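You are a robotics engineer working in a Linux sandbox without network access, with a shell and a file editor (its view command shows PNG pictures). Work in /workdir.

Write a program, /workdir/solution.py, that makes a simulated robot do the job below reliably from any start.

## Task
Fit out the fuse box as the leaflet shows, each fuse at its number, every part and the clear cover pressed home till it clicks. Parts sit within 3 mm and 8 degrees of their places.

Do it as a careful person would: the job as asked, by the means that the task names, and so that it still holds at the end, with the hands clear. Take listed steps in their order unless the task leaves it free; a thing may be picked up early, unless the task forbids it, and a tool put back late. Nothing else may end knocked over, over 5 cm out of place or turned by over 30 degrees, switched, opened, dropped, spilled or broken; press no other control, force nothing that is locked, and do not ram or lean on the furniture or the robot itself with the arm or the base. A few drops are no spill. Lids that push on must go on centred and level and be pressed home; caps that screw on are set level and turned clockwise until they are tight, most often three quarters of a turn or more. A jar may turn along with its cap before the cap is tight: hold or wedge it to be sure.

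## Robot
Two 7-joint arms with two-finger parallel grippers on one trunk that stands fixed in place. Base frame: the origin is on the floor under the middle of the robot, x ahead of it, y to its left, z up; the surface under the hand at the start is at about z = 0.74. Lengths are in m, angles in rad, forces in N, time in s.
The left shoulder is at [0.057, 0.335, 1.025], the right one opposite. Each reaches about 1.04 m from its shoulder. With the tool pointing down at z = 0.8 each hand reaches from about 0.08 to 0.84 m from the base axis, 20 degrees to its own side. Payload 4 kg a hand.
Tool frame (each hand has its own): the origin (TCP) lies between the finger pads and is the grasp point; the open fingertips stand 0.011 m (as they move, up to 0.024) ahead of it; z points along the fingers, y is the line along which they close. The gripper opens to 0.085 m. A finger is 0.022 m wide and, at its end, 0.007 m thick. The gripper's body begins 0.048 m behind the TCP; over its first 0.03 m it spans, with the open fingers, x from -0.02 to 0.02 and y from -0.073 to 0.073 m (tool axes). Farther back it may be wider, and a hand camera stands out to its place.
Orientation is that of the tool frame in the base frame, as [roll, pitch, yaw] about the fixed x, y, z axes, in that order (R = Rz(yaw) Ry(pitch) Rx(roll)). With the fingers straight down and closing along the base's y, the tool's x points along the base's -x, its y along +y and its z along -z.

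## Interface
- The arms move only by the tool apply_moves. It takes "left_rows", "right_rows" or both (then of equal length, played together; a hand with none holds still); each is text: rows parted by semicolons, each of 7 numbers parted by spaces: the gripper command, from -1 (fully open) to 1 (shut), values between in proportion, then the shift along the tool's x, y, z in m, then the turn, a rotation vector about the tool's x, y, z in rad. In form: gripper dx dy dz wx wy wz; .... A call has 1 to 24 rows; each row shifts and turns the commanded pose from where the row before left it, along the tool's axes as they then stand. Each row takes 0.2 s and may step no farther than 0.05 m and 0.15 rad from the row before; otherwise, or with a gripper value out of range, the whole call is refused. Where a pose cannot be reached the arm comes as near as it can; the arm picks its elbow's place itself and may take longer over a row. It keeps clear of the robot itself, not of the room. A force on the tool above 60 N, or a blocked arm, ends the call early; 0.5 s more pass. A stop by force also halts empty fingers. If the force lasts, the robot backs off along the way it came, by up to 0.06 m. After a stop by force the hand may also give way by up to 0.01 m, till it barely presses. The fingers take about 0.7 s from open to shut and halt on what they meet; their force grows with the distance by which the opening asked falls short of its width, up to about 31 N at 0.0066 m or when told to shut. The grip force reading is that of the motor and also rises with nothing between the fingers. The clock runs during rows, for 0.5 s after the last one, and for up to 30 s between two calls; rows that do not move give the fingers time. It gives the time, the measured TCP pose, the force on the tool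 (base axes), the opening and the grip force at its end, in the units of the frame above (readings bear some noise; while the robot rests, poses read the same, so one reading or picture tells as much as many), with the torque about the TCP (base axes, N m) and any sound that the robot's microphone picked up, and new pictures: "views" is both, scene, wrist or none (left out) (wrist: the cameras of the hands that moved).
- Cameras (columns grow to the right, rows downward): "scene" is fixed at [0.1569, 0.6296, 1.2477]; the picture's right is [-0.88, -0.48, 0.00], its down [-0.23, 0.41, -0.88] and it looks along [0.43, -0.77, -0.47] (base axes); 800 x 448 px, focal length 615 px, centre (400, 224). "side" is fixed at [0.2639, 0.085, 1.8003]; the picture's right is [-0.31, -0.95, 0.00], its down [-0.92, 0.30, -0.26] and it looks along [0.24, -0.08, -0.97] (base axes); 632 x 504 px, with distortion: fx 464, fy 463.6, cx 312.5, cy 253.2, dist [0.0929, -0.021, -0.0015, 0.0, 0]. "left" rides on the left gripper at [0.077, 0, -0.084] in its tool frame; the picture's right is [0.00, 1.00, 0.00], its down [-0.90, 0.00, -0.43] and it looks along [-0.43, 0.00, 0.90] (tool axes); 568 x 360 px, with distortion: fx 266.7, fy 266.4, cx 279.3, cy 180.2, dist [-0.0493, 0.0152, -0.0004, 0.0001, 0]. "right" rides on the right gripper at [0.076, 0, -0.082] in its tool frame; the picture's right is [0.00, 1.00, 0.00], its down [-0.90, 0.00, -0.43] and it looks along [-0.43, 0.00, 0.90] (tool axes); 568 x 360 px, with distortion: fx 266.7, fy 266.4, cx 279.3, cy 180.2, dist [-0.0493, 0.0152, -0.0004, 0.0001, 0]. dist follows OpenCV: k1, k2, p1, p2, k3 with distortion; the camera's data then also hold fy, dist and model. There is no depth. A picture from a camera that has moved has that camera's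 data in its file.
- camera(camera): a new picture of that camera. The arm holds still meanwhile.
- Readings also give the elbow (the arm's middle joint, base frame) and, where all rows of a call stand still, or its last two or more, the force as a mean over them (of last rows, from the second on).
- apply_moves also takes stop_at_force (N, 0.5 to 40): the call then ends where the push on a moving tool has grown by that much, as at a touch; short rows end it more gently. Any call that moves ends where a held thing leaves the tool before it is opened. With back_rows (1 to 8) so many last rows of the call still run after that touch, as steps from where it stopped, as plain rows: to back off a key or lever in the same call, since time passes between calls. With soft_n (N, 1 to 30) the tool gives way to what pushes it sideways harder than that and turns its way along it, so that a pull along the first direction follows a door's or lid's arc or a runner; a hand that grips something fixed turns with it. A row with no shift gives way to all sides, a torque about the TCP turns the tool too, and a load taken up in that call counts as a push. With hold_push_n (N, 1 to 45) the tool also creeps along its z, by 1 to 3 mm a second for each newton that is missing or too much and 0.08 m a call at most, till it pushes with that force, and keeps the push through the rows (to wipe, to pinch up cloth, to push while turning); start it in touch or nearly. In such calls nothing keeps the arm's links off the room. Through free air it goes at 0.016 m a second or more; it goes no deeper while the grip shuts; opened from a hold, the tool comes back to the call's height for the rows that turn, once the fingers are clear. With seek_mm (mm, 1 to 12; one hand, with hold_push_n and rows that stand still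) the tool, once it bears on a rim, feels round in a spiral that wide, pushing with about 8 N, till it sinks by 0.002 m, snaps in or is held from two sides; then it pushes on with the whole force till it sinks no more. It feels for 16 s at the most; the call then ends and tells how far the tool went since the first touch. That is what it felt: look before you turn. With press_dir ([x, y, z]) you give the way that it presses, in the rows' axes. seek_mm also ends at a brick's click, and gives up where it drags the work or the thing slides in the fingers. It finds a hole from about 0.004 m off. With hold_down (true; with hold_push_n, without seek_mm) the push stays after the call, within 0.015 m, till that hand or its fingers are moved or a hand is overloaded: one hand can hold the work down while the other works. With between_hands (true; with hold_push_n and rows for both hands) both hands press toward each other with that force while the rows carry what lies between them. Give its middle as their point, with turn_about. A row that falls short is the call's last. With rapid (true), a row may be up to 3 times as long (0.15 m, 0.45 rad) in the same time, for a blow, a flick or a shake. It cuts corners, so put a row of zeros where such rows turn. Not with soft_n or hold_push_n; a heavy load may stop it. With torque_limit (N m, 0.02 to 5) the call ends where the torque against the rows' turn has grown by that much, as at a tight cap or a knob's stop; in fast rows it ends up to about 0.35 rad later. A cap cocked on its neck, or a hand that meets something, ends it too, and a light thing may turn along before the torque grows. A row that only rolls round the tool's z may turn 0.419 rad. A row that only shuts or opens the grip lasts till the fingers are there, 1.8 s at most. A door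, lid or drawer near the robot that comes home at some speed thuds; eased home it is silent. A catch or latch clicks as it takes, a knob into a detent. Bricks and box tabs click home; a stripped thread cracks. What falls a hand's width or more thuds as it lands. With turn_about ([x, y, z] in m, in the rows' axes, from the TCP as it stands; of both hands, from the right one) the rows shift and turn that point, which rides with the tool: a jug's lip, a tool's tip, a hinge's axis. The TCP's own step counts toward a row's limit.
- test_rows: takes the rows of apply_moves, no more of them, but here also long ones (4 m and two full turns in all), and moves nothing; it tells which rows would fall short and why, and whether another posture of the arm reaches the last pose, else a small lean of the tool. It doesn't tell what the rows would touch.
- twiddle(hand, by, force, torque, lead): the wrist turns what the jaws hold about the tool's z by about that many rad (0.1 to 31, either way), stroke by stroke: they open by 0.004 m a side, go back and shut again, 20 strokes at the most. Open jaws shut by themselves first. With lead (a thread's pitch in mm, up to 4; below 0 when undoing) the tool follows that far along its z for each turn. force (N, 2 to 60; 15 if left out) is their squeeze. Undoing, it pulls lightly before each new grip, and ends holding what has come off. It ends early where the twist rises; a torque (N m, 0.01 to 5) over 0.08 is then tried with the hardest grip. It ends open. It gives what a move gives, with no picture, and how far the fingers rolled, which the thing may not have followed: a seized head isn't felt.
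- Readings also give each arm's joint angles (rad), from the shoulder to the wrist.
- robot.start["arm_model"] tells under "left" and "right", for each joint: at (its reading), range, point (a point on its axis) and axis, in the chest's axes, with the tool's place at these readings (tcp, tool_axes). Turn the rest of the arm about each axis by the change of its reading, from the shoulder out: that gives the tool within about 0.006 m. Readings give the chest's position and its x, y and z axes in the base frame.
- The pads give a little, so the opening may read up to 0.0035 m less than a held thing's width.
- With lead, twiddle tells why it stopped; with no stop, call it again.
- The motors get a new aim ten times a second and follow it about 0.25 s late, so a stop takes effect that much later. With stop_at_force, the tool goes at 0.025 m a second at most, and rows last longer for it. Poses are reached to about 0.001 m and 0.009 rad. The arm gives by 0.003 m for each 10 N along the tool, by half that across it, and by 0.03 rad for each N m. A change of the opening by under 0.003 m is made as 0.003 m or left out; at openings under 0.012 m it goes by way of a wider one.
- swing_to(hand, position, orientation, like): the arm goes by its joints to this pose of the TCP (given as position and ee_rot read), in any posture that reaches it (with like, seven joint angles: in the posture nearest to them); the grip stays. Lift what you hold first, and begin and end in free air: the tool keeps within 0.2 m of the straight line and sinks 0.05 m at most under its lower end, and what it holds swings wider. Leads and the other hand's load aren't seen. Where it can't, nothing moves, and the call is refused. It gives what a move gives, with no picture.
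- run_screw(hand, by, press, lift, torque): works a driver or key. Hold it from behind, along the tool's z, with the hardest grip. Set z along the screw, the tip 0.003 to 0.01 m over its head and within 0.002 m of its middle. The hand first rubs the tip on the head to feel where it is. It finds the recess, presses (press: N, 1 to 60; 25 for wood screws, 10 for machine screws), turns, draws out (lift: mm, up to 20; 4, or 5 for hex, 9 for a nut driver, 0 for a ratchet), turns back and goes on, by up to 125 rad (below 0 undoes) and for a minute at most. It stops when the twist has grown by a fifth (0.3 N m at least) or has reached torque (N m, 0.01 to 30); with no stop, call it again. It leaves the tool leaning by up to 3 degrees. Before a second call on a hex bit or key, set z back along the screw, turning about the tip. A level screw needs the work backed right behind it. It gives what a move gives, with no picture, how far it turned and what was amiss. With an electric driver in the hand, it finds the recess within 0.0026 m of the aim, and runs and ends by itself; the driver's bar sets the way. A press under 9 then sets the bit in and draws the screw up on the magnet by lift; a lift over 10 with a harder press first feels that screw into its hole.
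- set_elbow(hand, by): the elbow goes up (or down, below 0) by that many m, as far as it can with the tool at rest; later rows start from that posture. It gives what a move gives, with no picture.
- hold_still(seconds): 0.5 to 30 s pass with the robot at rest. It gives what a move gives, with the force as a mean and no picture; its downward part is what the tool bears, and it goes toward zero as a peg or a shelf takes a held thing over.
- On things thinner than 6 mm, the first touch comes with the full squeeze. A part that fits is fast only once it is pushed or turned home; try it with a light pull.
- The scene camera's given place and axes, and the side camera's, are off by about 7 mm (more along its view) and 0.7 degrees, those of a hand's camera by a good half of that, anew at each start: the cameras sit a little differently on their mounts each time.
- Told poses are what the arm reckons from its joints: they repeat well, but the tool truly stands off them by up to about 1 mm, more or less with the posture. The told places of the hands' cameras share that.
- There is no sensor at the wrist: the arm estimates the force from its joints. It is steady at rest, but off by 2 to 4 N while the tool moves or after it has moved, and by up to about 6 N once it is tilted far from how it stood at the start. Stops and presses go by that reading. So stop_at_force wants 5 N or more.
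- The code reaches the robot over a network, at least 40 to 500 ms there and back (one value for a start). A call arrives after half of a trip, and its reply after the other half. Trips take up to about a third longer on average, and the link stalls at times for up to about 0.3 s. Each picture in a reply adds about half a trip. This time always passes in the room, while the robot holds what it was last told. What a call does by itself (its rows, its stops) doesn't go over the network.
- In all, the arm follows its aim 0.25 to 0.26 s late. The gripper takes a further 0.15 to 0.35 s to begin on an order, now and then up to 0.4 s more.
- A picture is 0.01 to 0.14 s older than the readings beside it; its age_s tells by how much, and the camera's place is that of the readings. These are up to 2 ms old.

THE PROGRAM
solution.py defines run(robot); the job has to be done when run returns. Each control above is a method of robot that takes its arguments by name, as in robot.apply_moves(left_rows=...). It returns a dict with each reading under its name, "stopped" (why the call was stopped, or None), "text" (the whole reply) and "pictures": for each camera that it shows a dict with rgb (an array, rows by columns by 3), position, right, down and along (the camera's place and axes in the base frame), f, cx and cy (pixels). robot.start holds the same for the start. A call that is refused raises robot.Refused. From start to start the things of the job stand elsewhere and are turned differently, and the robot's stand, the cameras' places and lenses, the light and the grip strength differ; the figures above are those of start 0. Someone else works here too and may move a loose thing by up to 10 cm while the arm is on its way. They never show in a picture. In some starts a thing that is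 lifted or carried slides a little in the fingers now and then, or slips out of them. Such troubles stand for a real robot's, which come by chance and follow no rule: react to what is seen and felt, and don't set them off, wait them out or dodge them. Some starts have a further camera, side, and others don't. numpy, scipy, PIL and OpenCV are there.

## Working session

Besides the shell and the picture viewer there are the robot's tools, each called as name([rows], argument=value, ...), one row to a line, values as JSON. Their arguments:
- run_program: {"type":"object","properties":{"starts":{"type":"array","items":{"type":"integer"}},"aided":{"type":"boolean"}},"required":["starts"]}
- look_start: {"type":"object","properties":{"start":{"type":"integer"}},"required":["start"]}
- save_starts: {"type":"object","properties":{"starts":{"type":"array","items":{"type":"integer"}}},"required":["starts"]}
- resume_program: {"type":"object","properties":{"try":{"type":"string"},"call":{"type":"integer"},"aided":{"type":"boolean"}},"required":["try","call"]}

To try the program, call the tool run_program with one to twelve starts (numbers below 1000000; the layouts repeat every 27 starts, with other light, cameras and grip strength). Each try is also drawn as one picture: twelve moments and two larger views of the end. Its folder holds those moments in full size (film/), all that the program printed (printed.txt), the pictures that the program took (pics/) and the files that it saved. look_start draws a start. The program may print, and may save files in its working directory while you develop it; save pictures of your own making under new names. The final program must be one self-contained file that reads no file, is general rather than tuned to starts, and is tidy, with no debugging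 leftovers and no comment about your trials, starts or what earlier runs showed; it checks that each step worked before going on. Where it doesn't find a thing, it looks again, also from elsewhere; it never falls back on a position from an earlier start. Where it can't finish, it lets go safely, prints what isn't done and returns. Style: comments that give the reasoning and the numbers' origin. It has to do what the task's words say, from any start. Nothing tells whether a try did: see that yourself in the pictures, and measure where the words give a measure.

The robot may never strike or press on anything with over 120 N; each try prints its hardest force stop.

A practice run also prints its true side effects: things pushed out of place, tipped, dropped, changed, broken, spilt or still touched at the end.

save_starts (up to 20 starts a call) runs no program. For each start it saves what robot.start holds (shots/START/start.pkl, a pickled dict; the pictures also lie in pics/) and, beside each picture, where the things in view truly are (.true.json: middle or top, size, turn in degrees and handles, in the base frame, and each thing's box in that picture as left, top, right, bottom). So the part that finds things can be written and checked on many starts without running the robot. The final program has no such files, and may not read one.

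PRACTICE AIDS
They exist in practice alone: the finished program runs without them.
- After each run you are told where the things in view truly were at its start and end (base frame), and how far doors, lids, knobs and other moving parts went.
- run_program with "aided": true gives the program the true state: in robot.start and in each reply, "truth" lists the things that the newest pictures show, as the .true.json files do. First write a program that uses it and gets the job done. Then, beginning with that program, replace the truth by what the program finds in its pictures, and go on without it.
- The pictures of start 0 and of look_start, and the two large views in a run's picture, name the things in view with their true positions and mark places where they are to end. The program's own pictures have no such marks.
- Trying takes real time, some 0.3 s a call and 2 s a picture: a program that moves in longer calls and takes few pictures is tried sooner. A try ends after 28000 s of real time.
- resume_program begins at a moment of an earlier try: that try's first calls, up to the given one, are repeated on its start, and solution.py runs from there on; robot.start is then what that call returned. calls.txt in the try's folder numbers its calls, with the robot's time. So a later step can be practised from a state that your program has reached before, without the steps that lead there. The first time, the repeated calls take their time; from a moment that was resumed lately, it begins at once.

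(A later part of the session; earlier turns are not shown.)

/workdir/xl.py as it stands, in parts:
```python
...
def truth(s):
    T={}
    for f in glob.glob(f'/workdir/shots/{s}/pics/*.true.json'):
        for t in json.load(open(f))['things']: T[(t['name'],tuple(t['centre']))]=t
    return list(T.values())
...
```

```bash
cd /workdir && cat dev.py xl.py sm.py lg.py ed.py; cat tmp/k7.py tmp/k8.py tmp/odd.py; nproc; free -g
```

```text
# development harness: logs every robot call to log.txt, pickles the views, keeps the tool's output short
import os
os.environ.setdefault('OMP_NUM_THREADS','1'); os.environ.setdefault('OPENBLAS_NUM_THREADS','1')
import sys,pickle,time,traceback,builtins,re
import core
from core import *
cv2.setNumThreads(1)
np.set_printoptions(suppress=True,precision=1,linewidth=200)
S=dict(n=0,F=None,clock=0,t0=time.time())
def log(*a):
    with open('log.txt','a') as f: builtins.print(*a,file=f)
def say(*a): log(f"## {S['n']} t={S['clock']:.0f} cpu={time.process_time():.0f} real={time.time()-S['t0']:.0f}",*a)
core.print=say
def where():
    return '/'.join(f.name for f in traceback.extract_stack() if f.filename.endswith('core.py') and f.name not in('run','fit_out','seat','move','<genexpr>','arrive','reach','look'))
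class Proxy:
    def __init__(s,r): s.r=r; s.start=r.start; s.Refused=r.Refused
    def __getattr__(s,name):
        def call(**k):
            S['n']+=1
            try: r=getattr(s.r,name)(**k)
            except s.r.Refused as e: log(S['n'],where(),name,'REFUSED',str(e)[:200]); raise
            F=S['F']
            if name=='test_rows':
                if 'every row' not in r['text']: log(S['n'],where(),'no:',r['text'][:110].replace('\n','|'))
                return r
            S['clock']=r.get('clock',S['clock'])
            hn=k.get('hand') or k.get('camera') or ('left' if 'left_rows' in k else 'right'); h=getattr(F,hn)
            if name=='camera':
                B=F.bench or Bench(np.eye(4))
                pickle.dump(dict(pic=r['pictures'][hn],p=h.pose[:3,3],R=h.pose[:3,:3],w=h.opening,hand=hn,mount=h.mount.copy(),box=F.bench and F.bench.box,bias=h.bias,held=h.held,kind=h.kind and KINDS.index(h.kind),where=where(),truth=r.get('truth'),
                    seated=[(KINDS.index(k),p) for k,p in B.seated],loose=[(KINDS.index(p.kind),p.pose) for p in B.loose],leaflet=(B.leaflet.poses,B.leaflet.halves)),open(f"v{S['n']:04d}.pkl",'wb'))
                t=''
                if h.kind and r.get('truth'):
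                    T=r['truth']; T=T['things'] if isinstance(T,dict) else T; P=h.pose@h.held; c=place(P,-Z*h.kind.pin_length/2)
                    q=min(T,key=lambda q:np.linalg.norm(q['centre']-c),default=None)
                    if q: t=f"truth-model {(q['centre']-c)*1e3} {q['name']} yaw {q.get('yaw')} tilt {q.get('tilt')} | model yaw {np.arctan2(P[1,0],P[0,0])/DEG:.0f} tilt {np.arccos(P[2,2].clip(-1,1))/DEG:.0f}"
                log(S['n'],where(),'look',t); return r
            opt={a:b for a,b in k.items() if a in('stop_at_force','hold_push_n')}
            heard=[l for l in r['text'].split('\n') if 'heard' in l]
            p=np.array(r[hn+'_position'])*1e3; extra=''
            if h.kind and 'insert' in where():
                P=frame(p/1e3,Rotation.from_euler('xyz',r[hn+'_ee_rot']).as_rotvec())@h.held; extra=f"foot {place(inverse(F.bench.box)@P,-Z*h.kind.height/2)*1e3}"
            log(S['n'],f"{S['clock']:.0f}s",where(),hn[0],name if name!='apply_moves' else len(k[hn+'_rows'].split(';')),*opt.values(),p,f"w{r[hn+'_gripper_width']*1e3:.1f}",'F',np.array(r[hn+'_wrist_force']).round(),extra,*heard,(r['stopped'] or '')[8:90],
                np.array(r[hn+'_joint angles']) if where().endswith(('first_reached','park')) else '')
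            return r
        return call
_init=Fitter.__init__
def init(self,robot): _init(self,robot); S['F']=self
Fitter.__init__=init
RN={id(None):'free',id(FLAT):'flat',id(UPRIGHT):'up',id(HEAD_DOWN):'down',id(ON_EDGE):'edge'}
def desc(p): return f"{p.kind.name} {p.middle*1e3} {RN[id(p.rest)]} head {turn_of(level_axes(p.pose))[2]/DEG:.0f} cant {cant(p.kind,p.pose)/DEG:.0f} q {p.quality:.2f} cr {int(p.crowded)}"+(f" roll {np.arcsin(p.pose[2,0])/DEG:.0f}" if p.kind is FLASHER else '')
_notice=Bench.notice
def notice(self,views,*a):
    old=list(self.loose); _notice(self,views,*a)
    for p in old:
        if p not in self.loose: log('   gone',desc(p))
    for p in self.loose:
        if p not in old: log('   new',desc(p))
Bench.notice=notice
_track=Part.track
def track(self,view,bench):
    b=self.pose; r=_track(self,view,bench); log('   track',r,desc(self),'moved',(self.middle-b[:3,3])*1e3,f'{apart(b,self.pose)[1]/DEG:.1f}'); return r
Part.track=track
_insp=Fitter.inspect
def insp(self,part):
    r=_insp(self,part); log('   inspected',r and desc(r)); return r
Fitter.inspect=insp
def start_no(): return int(os.getcwd().split('start')[-1])
def main(robot,steps=None):
    if steps is not None: core.Fitter.fit_out.__defaults__=([STEPS[k] for k in steps],)
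    try: core.run(Proxy(robot))
    except Exception: say(traceback.format_exc()); builtins.print(traceback.format_exc()[-400:])
    say('end')
def resumed(robot,run,n):
    """A Fitter in the state that the try had at its picture n."""
    import glob
    F=Fitter(Proxy(robot)); S['n']=n
    fs=[f for f in sorted(glob.glob(f'/workdir/runs/{run}/v*.pkl')) if int(f[-8:-4])<=n]
    for h in F.hands:
        for f in fs[::-1]:
            d=pickle.load(open(f,'rb'))
            if d['hand']==h.name: h.mount=d['mount'].copy(); h.bias=d['bias']; h.read(h.reply); h.asked=h.opening; break
    d=pickle.load(open(fs[-1],'rb')); B=F.bench=Bench(d['box']); B.seated=[(KINDS[k],p) for k,p in d['seated']]; B.leaflet=Shape(*d['leaflet'])
    for k,pose in d['loose']:
        p=Part.__new__(Part); p.kind=KINDS[k]; p.pose=pose; p.inspected=False; p.views=[]; p.quality=.8; p.area=1e-4; p.score=1e-4
        p.rest=UPRIGHT if abs(pose[2,2])>.9 else FLAT if abs(pose[2,1])>.9 or p.kind is FLASHER else None
        p.crowded=p.kind.shape.gaps(p.pose,(RACKS+HARDWARE).moved(B.box))[0]<3*MM; B.loose.append(p)
    if d['kind'] is not None:
        h=getattr(F,d['hand']); h.kind=KINDS[d['kind']]; h.held=d['held']; h.asked=0
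    return F
# experiment helpers on top of core
from core import *
import pickle,time,os,glob,json
np.set_printoptions(suppress=True,precision=2,linewidth=170)
def shot(h,tag):
    pic=h.robot.camera(camera=h.name)['pictures'][h.name]
    pickle.dump(dict(pic=pic,p=h.pose[:3,3],R=h.pose[:3,:3],w=h.opening,hand=h.name),open(tag+'.pkl','wb'))
    return View(pic,h)
class H:
    def __init__(s,name='right',mount=None): s.name=name; s.bias=np.zeros(3); s.mount=np.zeros(6) if mount is None else np.array(mount,float)
def mk(f,hs):
    d=pickle.load(open(f,'rb')); h=hs[d['hand']] if isinstance(hs,dict) else hs
    h.pose=np.eye(4); h.pose[:3,:3]=d['R']; h.pose[:3,3]=d['p']; h.opening=d['w']; v=View(d['pic'],h); v.file=f; return v
def truth(s):
    T={}
    for f in glob.glob(f'/workdir/shots/{s}/pics/*.true.json'):
        for t in json.load(open(f))['things']: T[(t['name'],tuple(t['centre']))]=t
    return list(T.values())
def start_no(): return int(os.getcwd().split('start')[-1])
def save(name,rgb,sc=1,gam=1):
    im=(255*(np.clip(rgb,0,255)/255)**gam).astype(np.uint8)
    if sc!=1: im=cv2.resize(im,None,fx=sc,fy=sc,interpolation=cv2.INTER_CUBIC if sc>1 else cv2.INTER_AREA)
    cv2.imwrite(name,im[...,::-1])
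def tile(ims,cols):
    h=max(i.shape[0] for i in ims); w=max(i.shape[1] for i in ims)
    ims=[cv2.copyMakeBorder(i,0,h-i.shape[0],0,w-i.shape[1],0) for i in ims]
    while len(ims)%cols: ims.append(np.zeros_like(ims[0]))
    return np.vstack([np.hstack(ims[i:i+cols]) for i in range(0,len(ims),cols)])
def rundir(s): return glob.glob(f'/workdir/runs/02[45]_start{s}')[0]
def hands(s):
    C=pickle.load(open('/workdir/tmp/cal.pkl','rb')); hs={}
    for n in('left','right'):
        m,b=C.get((s,n),(None,C[s,'right' if (s,'right') in C else 'left'][1])); hs[n]=H(n,m); hs[n].box=b
    return hs
def views(s,pat='*'):
    hs=hands(s); return [mk(f,hs) for f in sorted(glob.glob(f'{rundir(s)}/{pat}.pkl'))]
SS=[1,2,6,7,9,11,14,15,20,23,26]
def draw(im,v,shape,col=(0,255,0),sc=1,off=(0,0)):
    C=shape.corners().reshape(-1,8,3)
    for c in C:
        if (place(inverse(v.pose),c)[:,2]<.02).any(): continue
        for a in range(8):
            for b in (1,2,4):
                if not a&b:
                    p=(v.pixels(np.linspace(c[a],c[a|b],6))-off+.5)*sc-.5
                    if np.abs(p).max()<3000: cv2.polylines(im,[np.int32(p*16)],False,col,1,cv2.LINE_AA,4)
def crop(v,at,r,sc,shapes=(),gam=.7):
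    u=np.round(v.pixels(np.array(at))).astype(int); u=np.clip(u,0,v.size); im=cv2.copyMakeBorder(v.rgb,r,r,r,r,0)[u[1]:u[1]+2*r,u[0]:u[0]+2*r]
    im=np.uint8(np.clip(cv2.resize(255*(im/255)**gam,None,fx=sc,fy=sc,interpolation=cv2.INTER_CUBIC),0,255))
    for s,c in zip(shapes,[(0,255,0),(255,0,255),(0,255,255)]): draw(im,v,s,c,sc,u-r)
    return im
PAL=dict(wood=(225,215,190),black=(0,0,0),grey=(120,120,120),white=(255,255,255),green=(0,200,0),blue=(0,80,255),purple=(170,0,220),red=(255,0,0),brown=(120,50,0),orange=(255,140,0),yellow=(255,255,0))
def classmap(v): return sum(m[...,None]*np.float32(PAL[k]) for k,m in v.materials.items())
def kind_of(t):
    n=t['name'].split(); return next(k for k in KINDS if k.name.split()[-1]==n[-1] and (n[-1] not in('fuse','relay') or k.name.split()[0]==n[0]))
def ctr(p): return place(p.pose,-Z*p.kind.pin_length/2)
RN={id(None):'free',id(FLAT):'flat',id(UPRIGHT):'up',id(HEAD_DOWN):'down',id(ON_EDGE):'edge'}
def load(run,n):
    d=pickle.load(open(glob.glob(f'/workdir/runs/{run}*/v{n:04d}.pkl')[0],'rb')); h=H(d['hand'],d['mount']); h.box=d['box']; h.bias=d.get('bias',h.bias)
    h.pose=np.eye(4); h.pose[:3,:3]=d['R']; h.pose[:3,3]=d['p']; h.opening=d['w']; v=View(d['pic'],h); v.d=d; v.n=n
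    v.kind=None if d['kind'] is None else KINDS[d['kind']]; v.held=d['held']
    return v
def bench_of(v):
    B=Bench(v.hand.box); B.seated=[(KINDS[k],p if 'bias' in v.d else B.box@p) for k,p in v.d['seated']]; B.leaflet=Shape(*v.d['leaflet'])
    for k,pose in v.d['loose']:
        p=Part.__new__(Part); p.kind=KINDS[k]; p.pose=pose; p.inspected=False; B.loose.append(p)
    return B
def looks(run,pat):
    import re
    return [int(l.split()[0]) for l in open(glob.glob(f'/workdir/runs/{run}*/log.txt')[0]) if re.search(pat+r'\S* look',l)]
def lab(im,t): cv2.putText(im,str(t),(2,12),0,.4,(255,255,0)); return im
def truth_near(v,at):
    T=v.d['truth']; T=T['things'] if isinstance(T,dict) else T
    return min(T,key=lambda q:np.linalg.norm(q['centre']-np.array(at)))
import sys,glob,re,itertools
for d in sorted(glob.glob(f'/workdir/runs/{sys.argv[1]}*'),key=lambda d:int(d.split('start')[-1])):
    L=[l.rstrip() for l in open(d+'/log.txt') if l.startswith('##')]
    out=[]
    for l in L:
        m=re.match(r'## (\d+) t=(\d+) cpu=(\d+) real=(\d+) (.*)',l); n,t,c,r,msg=m.groups()
        if msg=='end': out.append((f't={t} cpu={c} real={r}',n)); continue
        if re.search(r'clicked True|is home',msg):
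            h=float(re.findall(r'-?[\d.]+',msg)[-1]) if 'height' in msg else 0
            if abs(h)<1.5: continue
        msg=msg.replace('it does not lie as was thought','LIE').replace('the fingers did not close on it as planned','CLOSE').replace('it slipped out of the fingers','SLIP').replace('it does not go in','NOTIN').replace('no hand can get at it','NOHAND').replace('it is not to be found','LOST').replace(' A fuse','')
        out.append((msg[:110],n))
    print(d.split('/')[-1][4:],'|',' | '.join(f"{k}@{g[0][1]}"+(f"x{len(g)}" if len(g)>1 else '') for k,g in ((k,list(g)) for k,g in itertools.groupby(out,key=lambda e:e[0]))))
import sys,re
run,a,b=sys.argv[1],int(sys.argv[2]),int(sys.argv[3]); pat=sys.argv[4] if len(sys.argv)>4 else ''
import glob
n=0
for l in open(glob.glob(f'/workdir/runs/{run}*/log.txt')[0]):
    m=re.match(r'(?:## )?(\d+) ',l)
    if m: n=int(m.group(1))
    if a<=n<=b and re.search(pat,l) and 'can_follow' not in l: print(re.sub(r' +',' ',l.rstrip()).replace('(right hand)','').replace('(left hand)','').replace('the force on the tool changed by as much as was asked; the','TOUCH').replace('approach/first_reached','appr')[:170])
def edit(p,*pairs):
    p='/workdir/src/'+p if '/' not in p else p
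    s=open(p).read()
    for a,b in pairs:
        assert a in s,(p,a)
        s=s.replace(a,b)
    open(p,'w').write(s)
def swap(p,start,end,new):
    p='/workdir/src/'+p; s=open(p).read(); i=s.index(start); j=s.index(end,i) if end else len(s)
    open(p,'w').write(s[:i]+new+s[j:])
import sys; sys.path.insert(0,'/workdir')
from xl import *
import collections
def slide(view,kind,pose):
    across=view.tool[:3,1]; up=pose[:3,2]; near=np.cross(up,across); near*=np.sign(near@(view.eye-pose[:3,3]))
    slides=np.arange(-10,10,.2)*MM
    pts=np.array([pose[:3,3]+across*x*kind.width+near*y*kind.thickness/2+up*z*kind.height/2 for y,z in ((1,-1),(1,1),(-1,1)) for x in np.linspace(-.2,.2,7)])
    px=view.pixels(pts+slides[:,None,None]*up)
    ch=(view.colours(px+(0,1))-view.colours(px-(0,1))); ch=np.log(view.colours(px+(0,1))+15)-np.log(view.colours(px-(0,1))+15)
    st=np.linalg.norm(np.median(ch.reshape(len(slides),3,7,3),2),axis=-1)
    sc=np.sqrt(st).sum(1)
    return slides[sc.argmax()],sc.max()
R=collections.defaultdict(list); ims=[]
for s in range(1,9):
    run=f'027_start{s}'; ns=looks(run,'insert'); L=open(f'/workdir/runs/{run}/log.txt').read()
    first=[n for n in ns if f'\n{n-1} ' in L and 'first_reached' in L.split(f'\n{n-1} ')[1][:40]]; seen=collections.Counter()
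    for n in first:
      for j,n in enumerate((n,ns[min(ns.index(n)+1,len(ns)-1)])):
        v=load(run,n); k=v.kind; seen[k,j]+=1
        if seen[k,j]>2 or k is COVER: continue
        P=v.tool@v.held; sh,q=slide(v,k,P); Q=P@frame(Z*sh)
        t=truth_near(v,P[:3,3]); e=lambda P:(np.array(t['centre'])-place(P,-Z*k.pin_length/2))*1e3
        key=k.name.split()[-1] if 'fuse' in k.name else k.name
        R[key,j].append(np.r_[e(P)[1:],e(Q)[2],sh*1e3,q])
        if abs(e(Q)[2]-1)>2.2: ims.append(lab(crop(v,P[:3,3],75,2,[k.shape.moved(Q)]),f'{s}:{n} {sh*1e3:.1f}'))
for k,r in sorted(R.items()):
    r=np.array(r); print(k,len(r),'mean',r.mean(0),' std ',r.std(0),' min',r.min(0)[2:],' max',r.max(0)[2:])
print(len(ims)); save('tmp/a.png',tile(ims[:10],5))
import sys; sys.path.insert(0,'/workdir')
from xl import *
import re
G=[BLACK_RELAY,WHITE_RELAY,FLASHER,COVER]
for s in range(1+int(sys.argv[1]),9,2):
    run=f'027_start{s}'; L=open(f'/workdir/runs/{run}/log.txt').read().split('\n'); ns=[]; cnt={}
    for l in L:
        if ' inspect look' in l: ns.append(int(l.split()[0]))
        m=re.match(r'   inspected (black relay|white relay|flasher|cover) \[([^\]]*)\]',l)
        if m:
            at=np.array(m.group(2).split(),float)/1e3; key=(m.group(1),tuple((at*20).round())); cnt[key]=cnt.get(key,0)+1
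            if cnt[key]>1: continue
            vs=[load(run,n) for n in ns[-3:]]; B=bench_of(vs[0]); t=truth_near(vs[0],at)
            ps=[Part(k,at,vs,B) for k in G]
            print(s,ns[-1],m.group(1),'| truth',t['name'],' '.join(f"{p.kind.name[:5]} {p.score*1e6:.0f}/{p.quality:.2f}" for p in ps),flush=True)
import sys; sys.path.insert(0,'/workdir')
from xl import *
import collections
print([ (k,type(v).__name__) for k,v in json.load(open(glob.glob('/workdir/shots/6/pics/*.true.json')[0])).items()])
for s in range(27):
    T=truth(s); out=[]
    for t in T:
        k=kind_of(t); z=t['centre'][2]; flat=.74+k.thickness/2 if k is not COVER else .7535
        std=abs(z-flat)<.0016 and (abs(t['tilt']-89)<3 if k is not COVER else t['tilt']<2)
        rack=t['tilt']<2 and abs(abs(t['yaw'])-90)<2 and k is not COVER
        if not std: out.append(f"{k.name.replace(' A fuse','')}{'(R)' if rack else ''} {np.round(np.array(t['centre'])*1e3).astype(int).tolist()} y{t['yaw']:.0f} t{t['tilt']}" if not rack else f"{k.name.replace(' A fuse','')}(R z{z*1e3:.0f})")
    print(s,len(T),'; '.join(out))
2
               total        used        free      shared  buff/cache   available
Mem:               3           0           3           0           0           3
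Swap:              0           0           0
```

```bash
cd /workdir && python tmp/odd.py; python - <<'E'
from xl import *
import collections
for s in (0,3,6):
    print(s,collections.Counter(t['name'] for t in truth(s)))
E
```

```text
[('time_s', 'float'), ('things', 'list')]
0 16 
1 16 purple 3(R z757)
2 16 green 30(R z757); purple 3(R z757); blue 15 [699, 376, 745] y7 t88
3 16 
4 16 red 10(R z757)
5 16 blue 15(R z757)
6 16 red 10 [539, 298, 759] y-23 t1
7 16 purple 3(R z757); igniter [570, -337, 756] y-26 t101
8 16 
9 16 green 30(R z757); black relay [670, -156, 752] y-5 t109
10 16 green 30(R z757); red 10 [674, 80, 747] y-120 t88; red 10(R z757); purple 3(R z757)
11 16 blue 15(R z757); yellow 20 [538, 226, 746] y-90 t98; purple 3(R z757); flasher [612, -164, 757] y93 t99
12 16 purple 3(R z757); blue 15 [640, 281, 746] y90 t104
13 16 red 10(R z757)
14 16 green 30(R z757); red 10 [667, 181, 747] y-95 t108; red 10(R z757); black relay [581, -218, 752] y87 t90
15 16 green 30 [667, 322, 749] y-176 t94; diode [593, -257, 749] y70 t90
16 16 yellow 20(R z757)
17 16 green 30(R z757); purple 3(R z757)
18 16 red 10(R z757); blue 15(R z757)
19 16 blue 15(R z757)
20 16 green 30(R z757); flasher [705, -221, 757] y-32 t100
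21 16 green 30(R z757); purple 3(R z757); igniter [609, -503, 755] y-90 t90
22 16 yellow 20 [507, 140, 746] y175 t88; red 10(R z757)
23 16 yellow 20 [543, 187, 759] y-26 t0; diode [668, -218, 752] y64 t130
24 16 green 30(R z757); blue 15(R z757)
25 16 green 30(R z757); purple 3(R z757); igniter [600, -262, 755] y115 t94
26 16 green 30(R z757); blue 15 [605, 474, 745] y-180 t99; white relay [637, -118, 752] y87 t90
0 Counter({'blue fifteen amp fuse': 2, 'red ten amp fuse': 2, 'black relay': 2, 'white relay': 2, 'green thirty amp fuse': 1, 'orange five amp fuse': 1, 'yellow twenty amp fuse': 1, 'purple three amp fuse': 1, 'round flasher': 1, 'brown diode': 1, 'blue igniter': 1, 'clear fuse cover': 1})
3 Counter({'blue fifteen amp fuse': 2, 'red ten amp fuse': 2, 'black relay': 2, 'white relay': 2, 'green thirty amp fuse': 1, 'orange five amp fuse': 1, 'yellow twenty amp fuse': 1, 'purple three amp fuse': 1, 'round flasher': 1, 'brown diode': 1, 'blue igniter': 1, 'clear fuse cover': 1})
6 Counter({'blue fifteen amp fuse': 2, 'red ten amp fuse': 2, 'black relay': 2, 'white relay': 2, 'green thirty amp fuse': 1, 'orange five amp fuse': 1, 'yellow twenty amp fuse': 1, 'purple three amp fuse': 1, 'round flasher': 1, 'brown diode': 1, 'blue igniter': 1, 'clear fuse cover': 1})
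```

```bash
cd /workdir && grep -n "insert\|let_go\|press" runs/027_start3/log.txt | grep -v can_follow | sed -n 1,36p | sed 's/  */ /g' | cut -c1-170; cat solution.py; ls runs | tail -5; sed 's/  */ /g' runs/030*/log.txt | cut -c1-170 | head -50
```

```text
96:106 152s fetch/lay_down/let_go r 1 [377.1 65.8 763.3] w41.3 F [1. 0. 1.] 
97:107 153s fetch/lay_down/let_go/rise r 2 [377. 66. 818.3] w40.8 F [-0. 1. -1.] 
119:131 191s insert/first_reached r 22 [436.8 -76.4 848.2] w22.8 F [ 2. -2. -1.] foot [-110.3 55.3 43.6] [ 1. 0.8 1.2 2.1 -1.4 1.3 -0.7]
120:132 insert look truth-model [ 0.1 0.2 -1. ] black relay yaw -90.0 tilt 0 | model yaw 180 tilt 0
121:134 193s insert r 4 [615.3 -76.2 839.9] w22.8 F [ 4. -1. -1.] foot [68.2 56.5 35.4] 
122:135 194s insert r 3 [613.4 -76.2 816.1] w22.8 F [ 4. -1. 0.] foot [66.3 56. 11.4] 
123:136 195s insert r 1 [613.6 -76.7 816.2] w22.8 F [ 3. -1. -1.] foot [66.5 55.9 11.7] 
124:137 insert look truth-model [ 0.3 -0.6 -1.1] black relay yaw -90.0 tilt 1 | model yaw 180 tilt 0
125:138 197s insert/push r 6 14 [614.7 -76.8 811.4] w22.3 F [ 1. -4. 13.] foot [67.7 56.2 7. ] 
126:139 200s insert/push r 11 14 [615.1 -76.5 809. ] w22.3 F [ 4. -3. 10.] foot [68.1 56.4 4.6] heard: snap 
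127:140 202s let_go r 1 [615.1 -76.5 808.8] w30.5 F [ 4. -2. 0.] 
128:141 203s let_go/rise r 1 [614. -76.6 833.5] w30.5 F [ 2. -1. 0.] 
129:142 205s press r 4 [616. -63. 845.6] w0.0 F [ 1. -0. -0.] 
130:143 206s press r 1 [614.9 -61.1 828.1] w0.0 F [ 0. -1. 1.] 
131:144 207s press/push r 6 16 [615.1 -61. 821.8] w0.0 F [-2. -0. 16.] 
132:145 208s press/rise r 2 [614.5 -61.7 867.1] w0.0 F [ 0. 1. -2.] 
145:158 230s fetch/lay_down/let_go r 1 [377.6 63.3 764. ] w30.5 F [2. 1. 1.] 
146:159 231s fetch/lay_down/let_go/rise r 2 [377.9 63.6 820. ] w30.5 F [ 0. -0. -2.] 
161:174 249s fetch/lay_down/let_go r 1 [379. 63.2 764.7] w31.7 F [ 1. 0. -0.] 
162:175 250s fetch/lay_down/let_go/rise r 2 [378.3 62.4 819.3] w31.7 F [ 1. 0. -1.] 
176:189 267s fetch/lay_down/let_go r 1 [377.8 63.9 764.2] w30.5 F [ 2. -2. 0.] 
177:190 268s fetch/lay_down/let_go/rise r 2 [378.2 63.4 819.1] w30.5 F [ 2. 0. -1.] 
203:217 308s insert/first_reached r 22 [ 438.1 -112.1 848.9] w22.3 F [ 1. -1. -1.] foot [-109. 19.3 44.2] [ 0.3 0.5 0.1 2. -1. 0.7 -0.9]
204:218 insert look truth-model [-0.1 0.1 -0.6] white relay yaw -90.0 tilt 1 | model yaw 180 tilt 0
205:220 310s insert r 4 [ 614.6 -113.6 837.9] w22.3 F [ 3. -2. -2.] foot [67.6 19. 33.4] 
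206:221 311s insert r 3 [ 612.9 -112.1 816.8] w22.3 F [ 2. -2. -1.] foot [66. 20.3 12.2] 
207:222 312s insert r 1 [ 613.9 -112.9 815.9] w22.3 F [ 3. -2. -0.] foot [67. 19.5 11.3] 
208:223 insert look truth-model [-0. -0.3 -0.7] white relay yaw -90.0 tilt 1 | model yaw 180 tilt 0
209:224 314s insert/push r 6 14 [ 615.3 -112.5 811. ] w22.3 F [-2. -4. 14.] foot [68.4 20.2 6.5] 
210:225 316s insert/push r 11 14 [ 615.1 -112.5 810.8] w22.3 F [-0. -4. 13.] foot [68.2 20.2 6.3] 
211:226 insert look truth-model [ 0.8 0.1 -0.7] white relay yaw -90.0 tilt 1 | model yaw 180 tilt 1
212:227 317s insert r 1 [ 613.1 -112.1 818.3] w22.3 F [ 2. -1. -2.] foot [66. 20.1 13.6] 
213:228 318s insert r 1 [ 614.1 -111.6 817.6] w22.3 F [ 1. -1. -1.] foot [67. 20.8 13. ] 
214:229 319s insert r 1 [ 613. -110.9 815.6] w22.3 F [ 2. -1. -0.] foot [65.9 21.5 11. ] 
215:230 insert look truth-model [ 0. -0.3 -0.4] white relay yaw -90.0 tilt 1 | model yaw 180 tilt 0
216:231 321s insert/push r 6 14 [ 614.3 -111.5 810.6] w22.3 F [-1. -5. 13.] foot [67.4 21.2 6.1] 
import sys; sys.path.insert(0,'/workdir')
import dev
from dev import *
def run(robot):
    s=start_no(); run,n={2:('027_start2',144),7:('027_start7',141),6:('027_start6',136)}[s]
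    F=resumed(robot,run,n); h=F.right; kind=h.kind
    home=F.bench.box@frame(np.array(RELAY_SOCKETS[0])*MM+Z*(-4.4*MM+kind.height/2))
    tool=min((p@inverse(h.held) for p in (home,home@HALF_TURN)),key=lambda t:apart(t,h.pose)[1])
    out=unit((tool[:3,3]-h.shoulder)*(1,1,0)); res=[]
    def foot(): return place(inverse(F.bench.box)@h.pose@h.held,-Z*kind.height/2)*1e3
    def insert(k,off):
        aim=shifted(tool,np.array([*off,0])*MM+Z*(kind.pin_length+2.5*MM))
        h.move(aim,step=.01); h.move(aim); line=f'k {k} off {off} from {foot()} '
        for f in (8,14,18,22,26):
            d=unit(-Z-k*out*(f>8))
            h.move(*[h.pose]*6,step=MM,hold_push_n=f,press_dir=(d@h.pose[:3,:3]).tolist())
            c='snap' in h.reply['text']
            line+=f"\n   {f} {foot()} {np.round(h.reply['right_wrist_force'])} {'snap' if c else ''}"
            if c or foot()[2]<4: break
        h.move(shifted(aim,Z*.012),step=.003); h.look()
        res.append(line)
    for k,off in ((.3,(-1.2,-.8)),(.5,(-1.2,-.8)),(.3,(-2.2,-.8)),(0,(-2.5,-1.5)),(.3,(0,0))): insert(k,off)
    builtins.print('\n'.join(res))
027_start7
027_start8
028_start2
029_start7
030_start7
142 233s r 1 [614.4 122.7 816.7] w22.7 F [0. 2. 0.] 
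143 234s r 1 [614.8 123.9 816.1] w22.4 F [ 0. 2. -0.] 
144 236s r 6 8 [615.4 123.8 813.5] w22.4 F [-0. 0. 8.] 
145 238s r 6 14 [615.3 123.6 811.8] w22.4 F [ 1. 2. 13.] 
146 240s r 6 18 [615.2 123.5 808. ] w22.4 F [ 2. 2. 14.] heard: snap 
147 242s r 7 [614.2 123.5 808.9] w22.7 F [ 12. 11. -10.] 
148 look truth-model [-0.4 -0.3 -1.7] black relay yaw -90.0 tilt 3 | model yaw 180 tilt 1
149 243s r 1 [612.1 121.8 823.6] w22.7 F [-1. 1. 2.] heard: pop 
150 244s r 1 [613.9 122.6 816.6] w22.7 F [0. 3. 0.] 
151 246s r 6 8 [614.7 122.8 814.4] w22.7 F [-1. 2. 7.] 
152 248s r 6 14 [614.2 122.3 812.8] w22.7 F [ 1. 3. 13.] 
153 250s r 6 18 [614.1 122.4 812.1] w22.7 F [ 4. 4. 18.] 
154 252s r 6 22 [614. 122.3 812. ] w22.7 F [ 4. 5. 21.] 
155 254s r 6 26 [613.9 122.1 811.9] w22.7 F [ 4. 6. 25.] 
156 256s r 6 [614.5 122.9 812.2] w22.7 F [13. 11. 3.] 
157 look truth-model [-0.6 0.2 -2. ] black relay yaw -91.0 tilt 3 | model yaw 180 tilt 0
158 257s r 1 [614.6 122.3 812.6] w22.7 F [14. 12. -2.] 
159 258s r 1 [610.5 118.6 816.3] w23.1 F [7. 5. 1.] 
160 260s r 6 8 [610.6 118.3 815.9] w23.1 F [5. 2. 8.] 
161 262s r 6 14 [610.6 118.1 815.6] w22.7 F [ 4. 1. 13.] 
162 264s r 6 18 [610.7 117.9 815.3] w22.7 F [ 5. 1. 17.] 
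163 266s r 6 22 [610.9 117.8 815. ] w22.7 F [ 5. 1. 21.] 
164 268s r 6 26 [611.1 117.6 814.6] w22.7 F [ 6. 1. 25.] 
165 270s r 6 [611.5 119.4 815.1] w22.4 F [ 5. -2. 12.] 
166 look truth-model [-0.3 1.2 -0.7] black relay yaw -90.0 tilt 4 | model yaw -180 tilt 2
167 271s r 1 [611.6 120.5 814.1] w22.4 F [ 3. -4. 10.] 
168 272s r 1 [611.7 123.9 814. ] w22.4 F [ 2. -4. 8.] 
169 274s r 6 8 [611.7 124. 814. ] w22.4 F [ 2. -4. 8.] 
170 276s r 6 14 [611.7 124.7 813.9] w22.4 F [ 0. -4. 13.] 
171 278s r 6 18 [612. 124.9 813.7] w22.4 F [-1. -6. 18.] 
172 280s r 6 22 [612.4 125.5 813.2] w22.7 F [-0. -6. 21.] 
173 282s r 6 26 [612.9 126.4 812.3] w22.7 F [-1. -6. 26.] 
174 284s r 6 [611.8 126. 812.7] w22.7 F [7. 5. 6.] 
175 look truth-model [-1. -1. 1.4] black relay yaw -90.0 tilt 2 | model yaw 180 tilt 0
176 285s r 1 [612.4 122.4 812.9] w22.7 F [2. 4. 4.] 
177 286s r 1 [614.4 123.3 812.4] w22.7 F [1. 3. 1.] 
178 288s r 6 8 [615. 124.5 810.3] w22.4 F [-1. 2. 8.] 
179 290s r 6 14 [614.9 124. 809.6] w22.4 F [-0. 2. 14.] 
180 292s r 6 18 [615.3 123.8 805.4] w22.4 F [ 2. 4. 14.] heard: snap 
181 294s r 8 [615.1 123.8 806.6] w22.4 F [ 10. 10. -13.] 
182 look truth-model [-0.9 -0.4 0.7] black relay yaw -90.0 tilt 2 | model yaw 180 tilt 1
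```

```bash
cd /workdir && python sm.py 027 | cut -c1-700; for s in 1 2 3 4 5 6 7 8; do stat -c '%w | %y' runs/027_start$s/log.txt | cut -c12-19,49-58; done; du -sh runs; df -h /workdir | tail -1; cat tmp/g1.py; cat tmp/k4.py
```

```text
start1 | black relay: the right arm stopped: stopped in row 1 (right hand): the held thing left the tool; the commanded@115 | black relay: LIE@120 | black relay: CLOSE@138 | black relay: the right arm stopped: stopped in row 1 (right hand): the held thing left the tool; the commanded@155 | black relay: LIE@162 | black relay: the right arm stopped: stopped in row 1 (right hand): the held thing left the tool; the commanded@179 | black relay: LIE@184 | black relay: CLOSE@202 | white relay: clicked True True, height 2.0@250 | white relay: NOTIN@301 | white relay: LIE@312 | white relay: NOTIN@358 | white relay: clicked True True, height 1.5@391 | black relay: NOTIN@430 | black relay: clicked True
start2 | black relay: NOTIN@163x8 | white relay: LIE@493 | white relay: NOTIN@546 | white relay: LIE@557 | white relay: NOTIN@607 | white relay: LIE@619 | white relay: clicked True True, height 1.5@662x2 | black relay: NOTIN@783 | black relay: clicked True True, height 1.6@822 | flasher: clicked True True, height 3.1@889 | green 30: clicked False True, height 0.8@1048 | red 10: NOTIN@1150 | Not fitted: black relay@1483 | t=1955 cpu=124 real=3469@1485
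start3 | black relay: clicked True True, height 1.5@145 | white relay: LIE@195 | white relay: clicked True True, height 1.5@238 | white relay: NOTIN@298 | white relay: LIE@309 | white relay: clicked True True, height 1.7@353 | flasher: clicked True True, height 1.6@487 | diode: NOTIN@581 | All parts are fitted.@991 | t=1347 cpu=108 real=2496@994
start4 | black relay: SLIP@141 | white relay: LIE@227 | white relay: SLIP@249 | white relay: LIE@277 | white relay: clicked False True, height 0.6@323 | white relay: LOST@505x8 | flasher: CLOSE@1845x8 | igniter: LIE@2008 | green 30: CLOSE@2106 | green 30: NOHAND@2127x7 | purple 3: CLOSE@2440x2 | blue 15: CLOSE@2537x4 | cover: LOST@2849 | cover: LIE@3047 | cover: LOST@3244x2 | cover: LIE@3543x4 | Not fitted: white relay, flasher, green 30, cover@3894 | t=6098 cpu=594 real=8333@3897
start5 | black relay: clicked True True, height 1.6@152 | white relay: clicked True True, height 1.5@235 | black relay: clicked True True, height 1.8@269 | flasher: clicked True True, height 1.8@334 | green 30: the arm cannot reach the socket@484 | All parts are fitted.@937 | t=1423 cpu=96 real=2492@939
start6 | black relay: NOTIN@155x2 | black relay: clicked True True, height 1.8@244 | white relay: the right arm stopped: stopped in row 1 (right hand): the force on the tool passed its limit at 6@252x2 | white relay: CLOSE@269 | white relay: NOHAND@280x13 | black relay: clicked True True, height 1.7@459 | flasher: clicked True True, height 1.9@526 | igniter: LIE@545 | red 10: SLIP@868x8 | Not fitted: white relay, white relay, red 10@1157 | t=1888 cpu=202 real=3201@1160
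start7 | black relay: NOTIN@160x3 | black relay: clicked True True, height 7.8@287 | white relay: LIE@311 | white relay: clicked True True, height 1.6@355 | white relay: clicked False False, height 5.1@397 | black relay: NOTIN@452x8 | flasher: clicked True True, height 1.8@797 | igniter: LIE@828 | diode: NOTIN@914x2 | green 30: CLOSE@1011x2 | green 30: the left arm stopped: stopped in row 1 (left hand): the held thing left the tool; the commanded pose@1050 | green 30: LIE@1055 | green 30: the left arm stopped: stopped in row 1 (left hand): the held thing left the tool; the commanded pose@1072 | green 30: LIE@1077 | green 30: CLOSE@1096x2 | red 10: NOTIN@1218 | red 10: SLIP@1358 | blue 15: CL
start8 | white relay: LIE@166x2 | black relay: CLOSE@277 | igniter: LIE@427 | blue 15: CLOSE@592x3 | blue 15: NOHAND@655x13 | Not fitted: blue 15, blue 15@1048 | t=1767 cpu=159 real=2910@1051
15:40:24 16:33:58.
15:41:12 16:39:00.
15:40:24 16:21:59.
15:41:17 18:00:05.
15:41:10 16:22:41.
15:40:24 16:33:44.
15:40:24 16:49:26.
15:41:12 16:29:42.
3.1G	runs
/dev/vda        252G  4.8G   77G   6% /
import sys; sys.path.insert(0,'/workdir')
from xl import *
class Rb: start=pickle.load(open('/workdir/shots/0/start.pkl','rb'))
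for s in map(int,sys.argv[1:]):
    F=Fitter(Rb); B=F.bench; hs=hands(s); F.left.box=hs['left'].box; F.right.box=hs['right'].box
    f=f'/workdir/tmp/parts{s}.pkl'
    if not os.path.exists(f):
        B.find_leaflet(views(s,'sv*')); P=[]
        for i,t in enumerate(truth(s)):
            vs=views(s,f'p{i:02d}_*'); k=kind_of(t); c=np.array(t['centre'])
            if not vs: continue
            o=[v for v in views(s,'p*') if v.hand.name==vs[0].hand.name and v.faces(c) and v.sees(c+grid([-.02,.02],[-.02,.02],[0])).all() and np.linalg.norm(v.eye-c)<.23]
            o.sort(key=lambda v:max(unit(v.eye-c)@unit(w.eye-c) for w in vs)); vs+=o[:1]
            p=Part(k,c,vs,B,True); P.append((KINDS.index(k),p.pose,RN[id(p.rest)]))
        pickle.dump((P,B.leaflet.poses,B.leaflet.halves),open(f,'wb'))
    P,a,b=pickle.load(open(f,'rb')); B.leaflet=Shape(a,b)
    for k,pose,r in P:
        p=Part.__new__(Part); p.kind=KINDS[k]; p.pose=pose; p.r=r; B.loose.append(p)
    t0=time.time(); out=[]
    for p in B.loose:
        h=F.left if p.middle[1]>.03 else F.right
        G=sorted(fetching_grips(p,h,B.clutter(p)+(HARDWARE+RACKS).moved(h.box)+B.leaflet),key=lambda g:g[0])
        if not G: print(s,'  NONE',p.kind.name,p.r,p.middle); continue
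        c,T,o=G[0]; l=inverse(p.pose)@T
        if c>3.2: print(s,'  ',p.kind.name,p.r,p.middle,f'cost {c:.1f} n {len(G)} axis',np.abs(l[:3,1]).argmax(),'lean',round(np.arccos(-T[2,2])/DEG),'open',round(o*1e3))
    st=[F.stages(k) for k in (BLACK_RELAY,IGNITER,FUSES[5])]
    print(s,f'{time.time()-t0:.0f}s stages',[(len(x),x[0][1][:2,3]) if x else None for x in st])
import sys; sys.path.insert(0,'/workdir')
from xl import *
import re
def tcp(run,n):
    for l in open(f'/workdir/runs/{run}/log.txt'):
        if l.startswith(f'{n} '): return np.array(re.search(r'\[([^\]]*)\]',l).group(1).split(),float)/1e3
ims=[]
for a in sys.argv[1:]:
    run,n=a.split(':'); run=glob.glob(f'/workdir/runs/{run}*')[0].split('/')[-1]; n=int(n)
    v=load(run,n); B=bench_of(v); g=v.tool.copy(); g[:3,3]=tcp(run,n+2)-v.hand.bias
    tip=place(g,Z*.022); p=min(B.loose,key=lambda p:np.linalg.norm(p.middle-tip))
    t=truth_near(v,p.middle) if v.d['truth'] else None
    print(n,v.hand.name,'bias',v.hand.bias*1e3,p.kind.name,'model',ctr(p)*1e3,'truth',t and (t['name'],t['centre'],t['yaw'],t['tilt'],t['foot_top_z']))
    print('   tool z',g[:3,2],'y',g[:3,1],'part in tool',place(inverse(g),p.middle)*1e3,'y axis in part',(inverse(p.pose)@g)[:3,1],'tip low',finger_shape(p.kind.width).moved(g).corners()[:,2].min()*1e3,'table',B.table*1e3)
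    f=finger_shape(v.hand.opening); f=Shape(f.poses[:2],f.halves[:2])
    ims.append(lab(crop(v,p.middle,55,4,[p.shape(),f.moved(g)]),a))
save('tmp/a.png',tile(ims,4))
```

```bash
cd /workdir && python lg.py 027_start7 262 290 | cut -c1-150; python lg.py 027_start5 474 490 | cut -c1-200
```

```text
262 403s pick/grip r 1 [400.3 1.6 761.7] w22.4 F [-0. 1. 3.]
263 404s pick/rise r 1 [398.6 0.7 806. ] w22.4 F [0. 1. 0.]
264 pick look truth-model [-0.2 2. 0.2] black relay yaw 21.0 tilt 90 | model yaw 1 tilt 90
266 410s insert/first_reached r 22 [438.3 124.9 848.2] w22.4 F [ 0. -1. -0.] foot [-109.4 56.6 44.3] [ 0.5 0.7 -0.2 1.7 2.6 -0.5 1.4]
267 insert look truth-model [-0.4 -0. -1.9] black relay yaw -90.0 tilt 0 | model yaw 180 tilt 0
269 412s insert r 4 [614.7 124.7 837.6] w22.4 F [-0. 0. 0.] foot [66.9 56.6 33.7]
270 413s insert r 3 [615.2 124.3 816.3] w22.4 F [1. 2. 0.] foot [67.6 56.2 12.3]
271 414s insert r 1 [614.8 123.6 815.7] w22.4 F [1. 3. 0.] foot [67. 55.6 11.8]
272 insert look truth-model [-0.8 0.2 -1.4] black relay yaw -90.0 tilt 1 | model yaw 180 tilt 0
273 416s insert/push r 6 14 [615.9 123.5 812.2] w22.4 F [-3. -1. 14.] foot [68.3 55.8 8.4]
274 419s insert/push r 11 14 [615.8 123.7 811.9] w22.4 F [-3. -0. 12.] foot [68.2 56. 8.1]
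275 insert look truth-model [ 0.1 -0.1 -1.7] black relay yaw -90.0 tilt 0 | model yaw -180 tilt 1
276 421s insert r 1 [613.6 123.7 817.4] w22.4 F [ 1. 2. -0.] foot [65.7 55.2 13.3]
277 422s insert r 1 [615.2 126.8 816. ] w22.4 F [0. 2. 0.] foot [67.4 58.5 12. ]
278 423s insert r 1 [614.4 125.3 816.2] w22.4 F [ 0. 2. -1.] foot [66.6 57.5 12.4]
279 insert look truth-model [-0.4 -0.6 -2. ] black relay yaw -90.0 tilt 0 | model yaw 180 tilt 0
280 425s insert/push r 6 14 [615.1 125. 810.9] w22.4 F [-4. -4. 14.] foot [67.3 57.3 7.1]
281 428s insert/push r 11 14 [615.6 124.9 807.9] w22.4 F [-3. -2. 12.] foot [67.9 57.3 4.2] heard: snap
282 430s let_go r 1 [615.5 124.8 807.7] w30.4 F [-1. 1. 0.]
283 432s let_go/rise r 1 [614.2 125.7 830.1] w30.4 F [1. 1. 2.]
284 434s press r 4 [615.5 136.9 846.3] w0.0 F [1. 2. 1.]
285 435s press r 1 [614.8 138.9 827.9] w0.0 F [2. 2. 3.]
286 436s press/push r 6 16 [615.1 138.8 828.3] w0.0 F [2. 2. 3.]
287 438s press/rise r 2 [613.1 137.3 846. ] w0.0 F [0. 1. 0.]
## 287 t=438 cpu=43 real=847 black relay: clicked True True, height 7.8
290 446s fetch/appr r 24 [ 501. -258.2 824.4] w33.9 F [2. 1. 2.] [ 0.9 1. 1.4 1.8 2.1 -1.3 -1.1]
474 pick/approach look
 track True green 30 A fuse [427.8 60.5 742.4] flat head 1 cant 0 q 0.93 cr 0 moved [ 0.1 -1.6 0. ] 0.9
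475 766s pick r 2 [428. 40.9 767.6] w32.0 F [ 0. -2. -2.]
476 769s pick r 8 6 [428.7 41. 761.1] w32.0 F [ 1. -1. -1.] in row 8 : TOUCH
477 770s pick/grip r 1 [428.4 41.1 761.5] w19.5 F [-0. -1. -1.]
478 771s pick/rise r 1 [428.1 41.1 806.2] w19.5 F [ 2. 0. -1.]
479 pick look truth-model [-0.9 0.3 -0.2] green thirty amp fuse yaw 88.0 tilt 88 | model yaw 1 tilt 90
481 782s insert/first_reached r 22 [484.5 68.8 838.4] w19.5 F [ 0. -2. -0.] foot [-111.6 54.8 41.8] [-0.1 1.6 -1.8 1.7 1.6 1.3 3.1]
482 insert look truth-model [-0.6 0.4 -0.7] green thirty amp fuse yaw -94.0 tilt 2 | model yaw 177 tilt 0
## 484 t=782 cpu=71 real=1396 green 30 A fuse: the arm cannot reach the socket
```

```bash
cd /workdir && python - <<'E'
import re,glob
import numpy as np
for d in sorted(glob.glob('runs/027*')):
    L=[l for l in open(d+'/log.txt') if re.match(r'\d+ \d+s',l)]
    for i,l in enumerate(L):
        if '/push' in l:
            F=np.array(re.search(r'F \[([^\]]*)\]',l).group(1).split(),float)
            if F[2]<6.5:
                print(d[-6:]); 
                for m in L[i-1:i+2]: print('   ',re.sub(' +',' ',m.strip())[:150])
E
cat runs/027_start7/calls.txt | sed -n 284,288p | cut -c1-400
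```

```text
start1
    1333 1703s insert r 1 [545.4 -17.2 827. ] w30.7 F [ 0. -0. 1.] foot [-1.7 0.3 18. ]
    1335 1705s insert/push r 6 14 [546.6 -18. 805.6] w30.7 F [ 1. -2. 2.] foot [-0.5 -0.7 -3.4]
    1336 1708s insert/push r 11 14 [546.9 -18.5 803.1] w30.7 F [ 0. -4. 12.] foot [-0.1 -0.8 -5.9]
start2
    1458 1920s insert r 1 [597.7 33.3 827.3] w31.2 F [-0. -2. 1.] foot [-0.2 0.4 17.6]
    1460 1922s insert/push r 6 14 [597.6 34.1 809.1] w31.2 F [-0. -2. 6.] foot [-0.2 0.8 -0.6]
    1461 1925s insert/push r 11 14 [597.7 34.1 806.5] w30.7 F [-4. -3. 13.] foot [-0.1 1.2 -3.2]
start3
    982 1329s insert r 1 [ 546. -118.5 827.7] w30.7 F [ 1. -0. -0.] foot [-0.9 -0.5 18.4]
    984 1331s insert/push r 6 14 [ 546.3 -117.3 803.3] w30.7 F [ 2. -0. 2.] foot [-0.6 0.7 -6. ]
    985 1333s insert/push r 6 24 [ 546.9 -117.4 802.2] w30.7 F [-6. -2. 24.] foot [-0. 0.7 -7.1] heard: snap
start5
    928 1404s insert r 1 [596.3 32. 827.6] w30.8 F [-0. -1. 1.] foot [-0.7 -0.9 18.7]
    930 1407s insert/push r 6 14 [596.9 32.4 803. ] w30.8 F [ 0. -0. 3.] foot [-0.2 -0.5 -5.9]
    931 1409s insert/push r 6 24 [597.1 32.7 801.9] w30.8 F [-6. -5. 24.] foot [ 0.1 -0.3 -7. ] heard: snap
start6
    1148 1868s insert r 1 [546.2 -19.1 827.9] w31.1 F [-0. 1. 1.] foot [-0.9 -0.4 18.7]
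    1150 1871s insert/push r 6 14 [546.5 -19.1 803.5] w31.1 F [-1. 0. 5.] foot [-0.7 -0.3 -5.7]
    1151 1873s insert/push r 6 24 [546.7 -18.7 801.9] w31.1 F [-6. -3. 25.] foot [-0.4 0.1 -7.3] heard: snap
start7
    285 435s press r 1 [614.8 138.9 827.9] w0.0 F [2. 2. 3.]
    286 436s press/push r 6 16 [615.1 138.8 828.3] w0.0 F [2. 2. 3.]
    287 438s press/rise r 2 [613.1 137.3 846. ] w0.0 F [0. 1. 0.]
start7
    1624 2379s insert r 1 [546.5 82. 827. ] w30.8 F [1. 1. 1.] foot [-1.4 -0. 18. ]
    1626 2381s insert/push r 6 14 [547. 81.8 804.3] w30.8 F [2. 2. 1.] foot [-0.7 -0.2 -4.7]
    1627 2383s insert/push r 6 24 [547.4 81.8 802.1] w30.8 F [-4. -2. 24.] foot [-0.3 -0.2 -6.9] heard: snap
284 433.8 s apply_moves
285 435.4 s apply_moves
286 436.4 s apply_moves
287 438.5 s apply_moves
288 439.4 s test_rows
```

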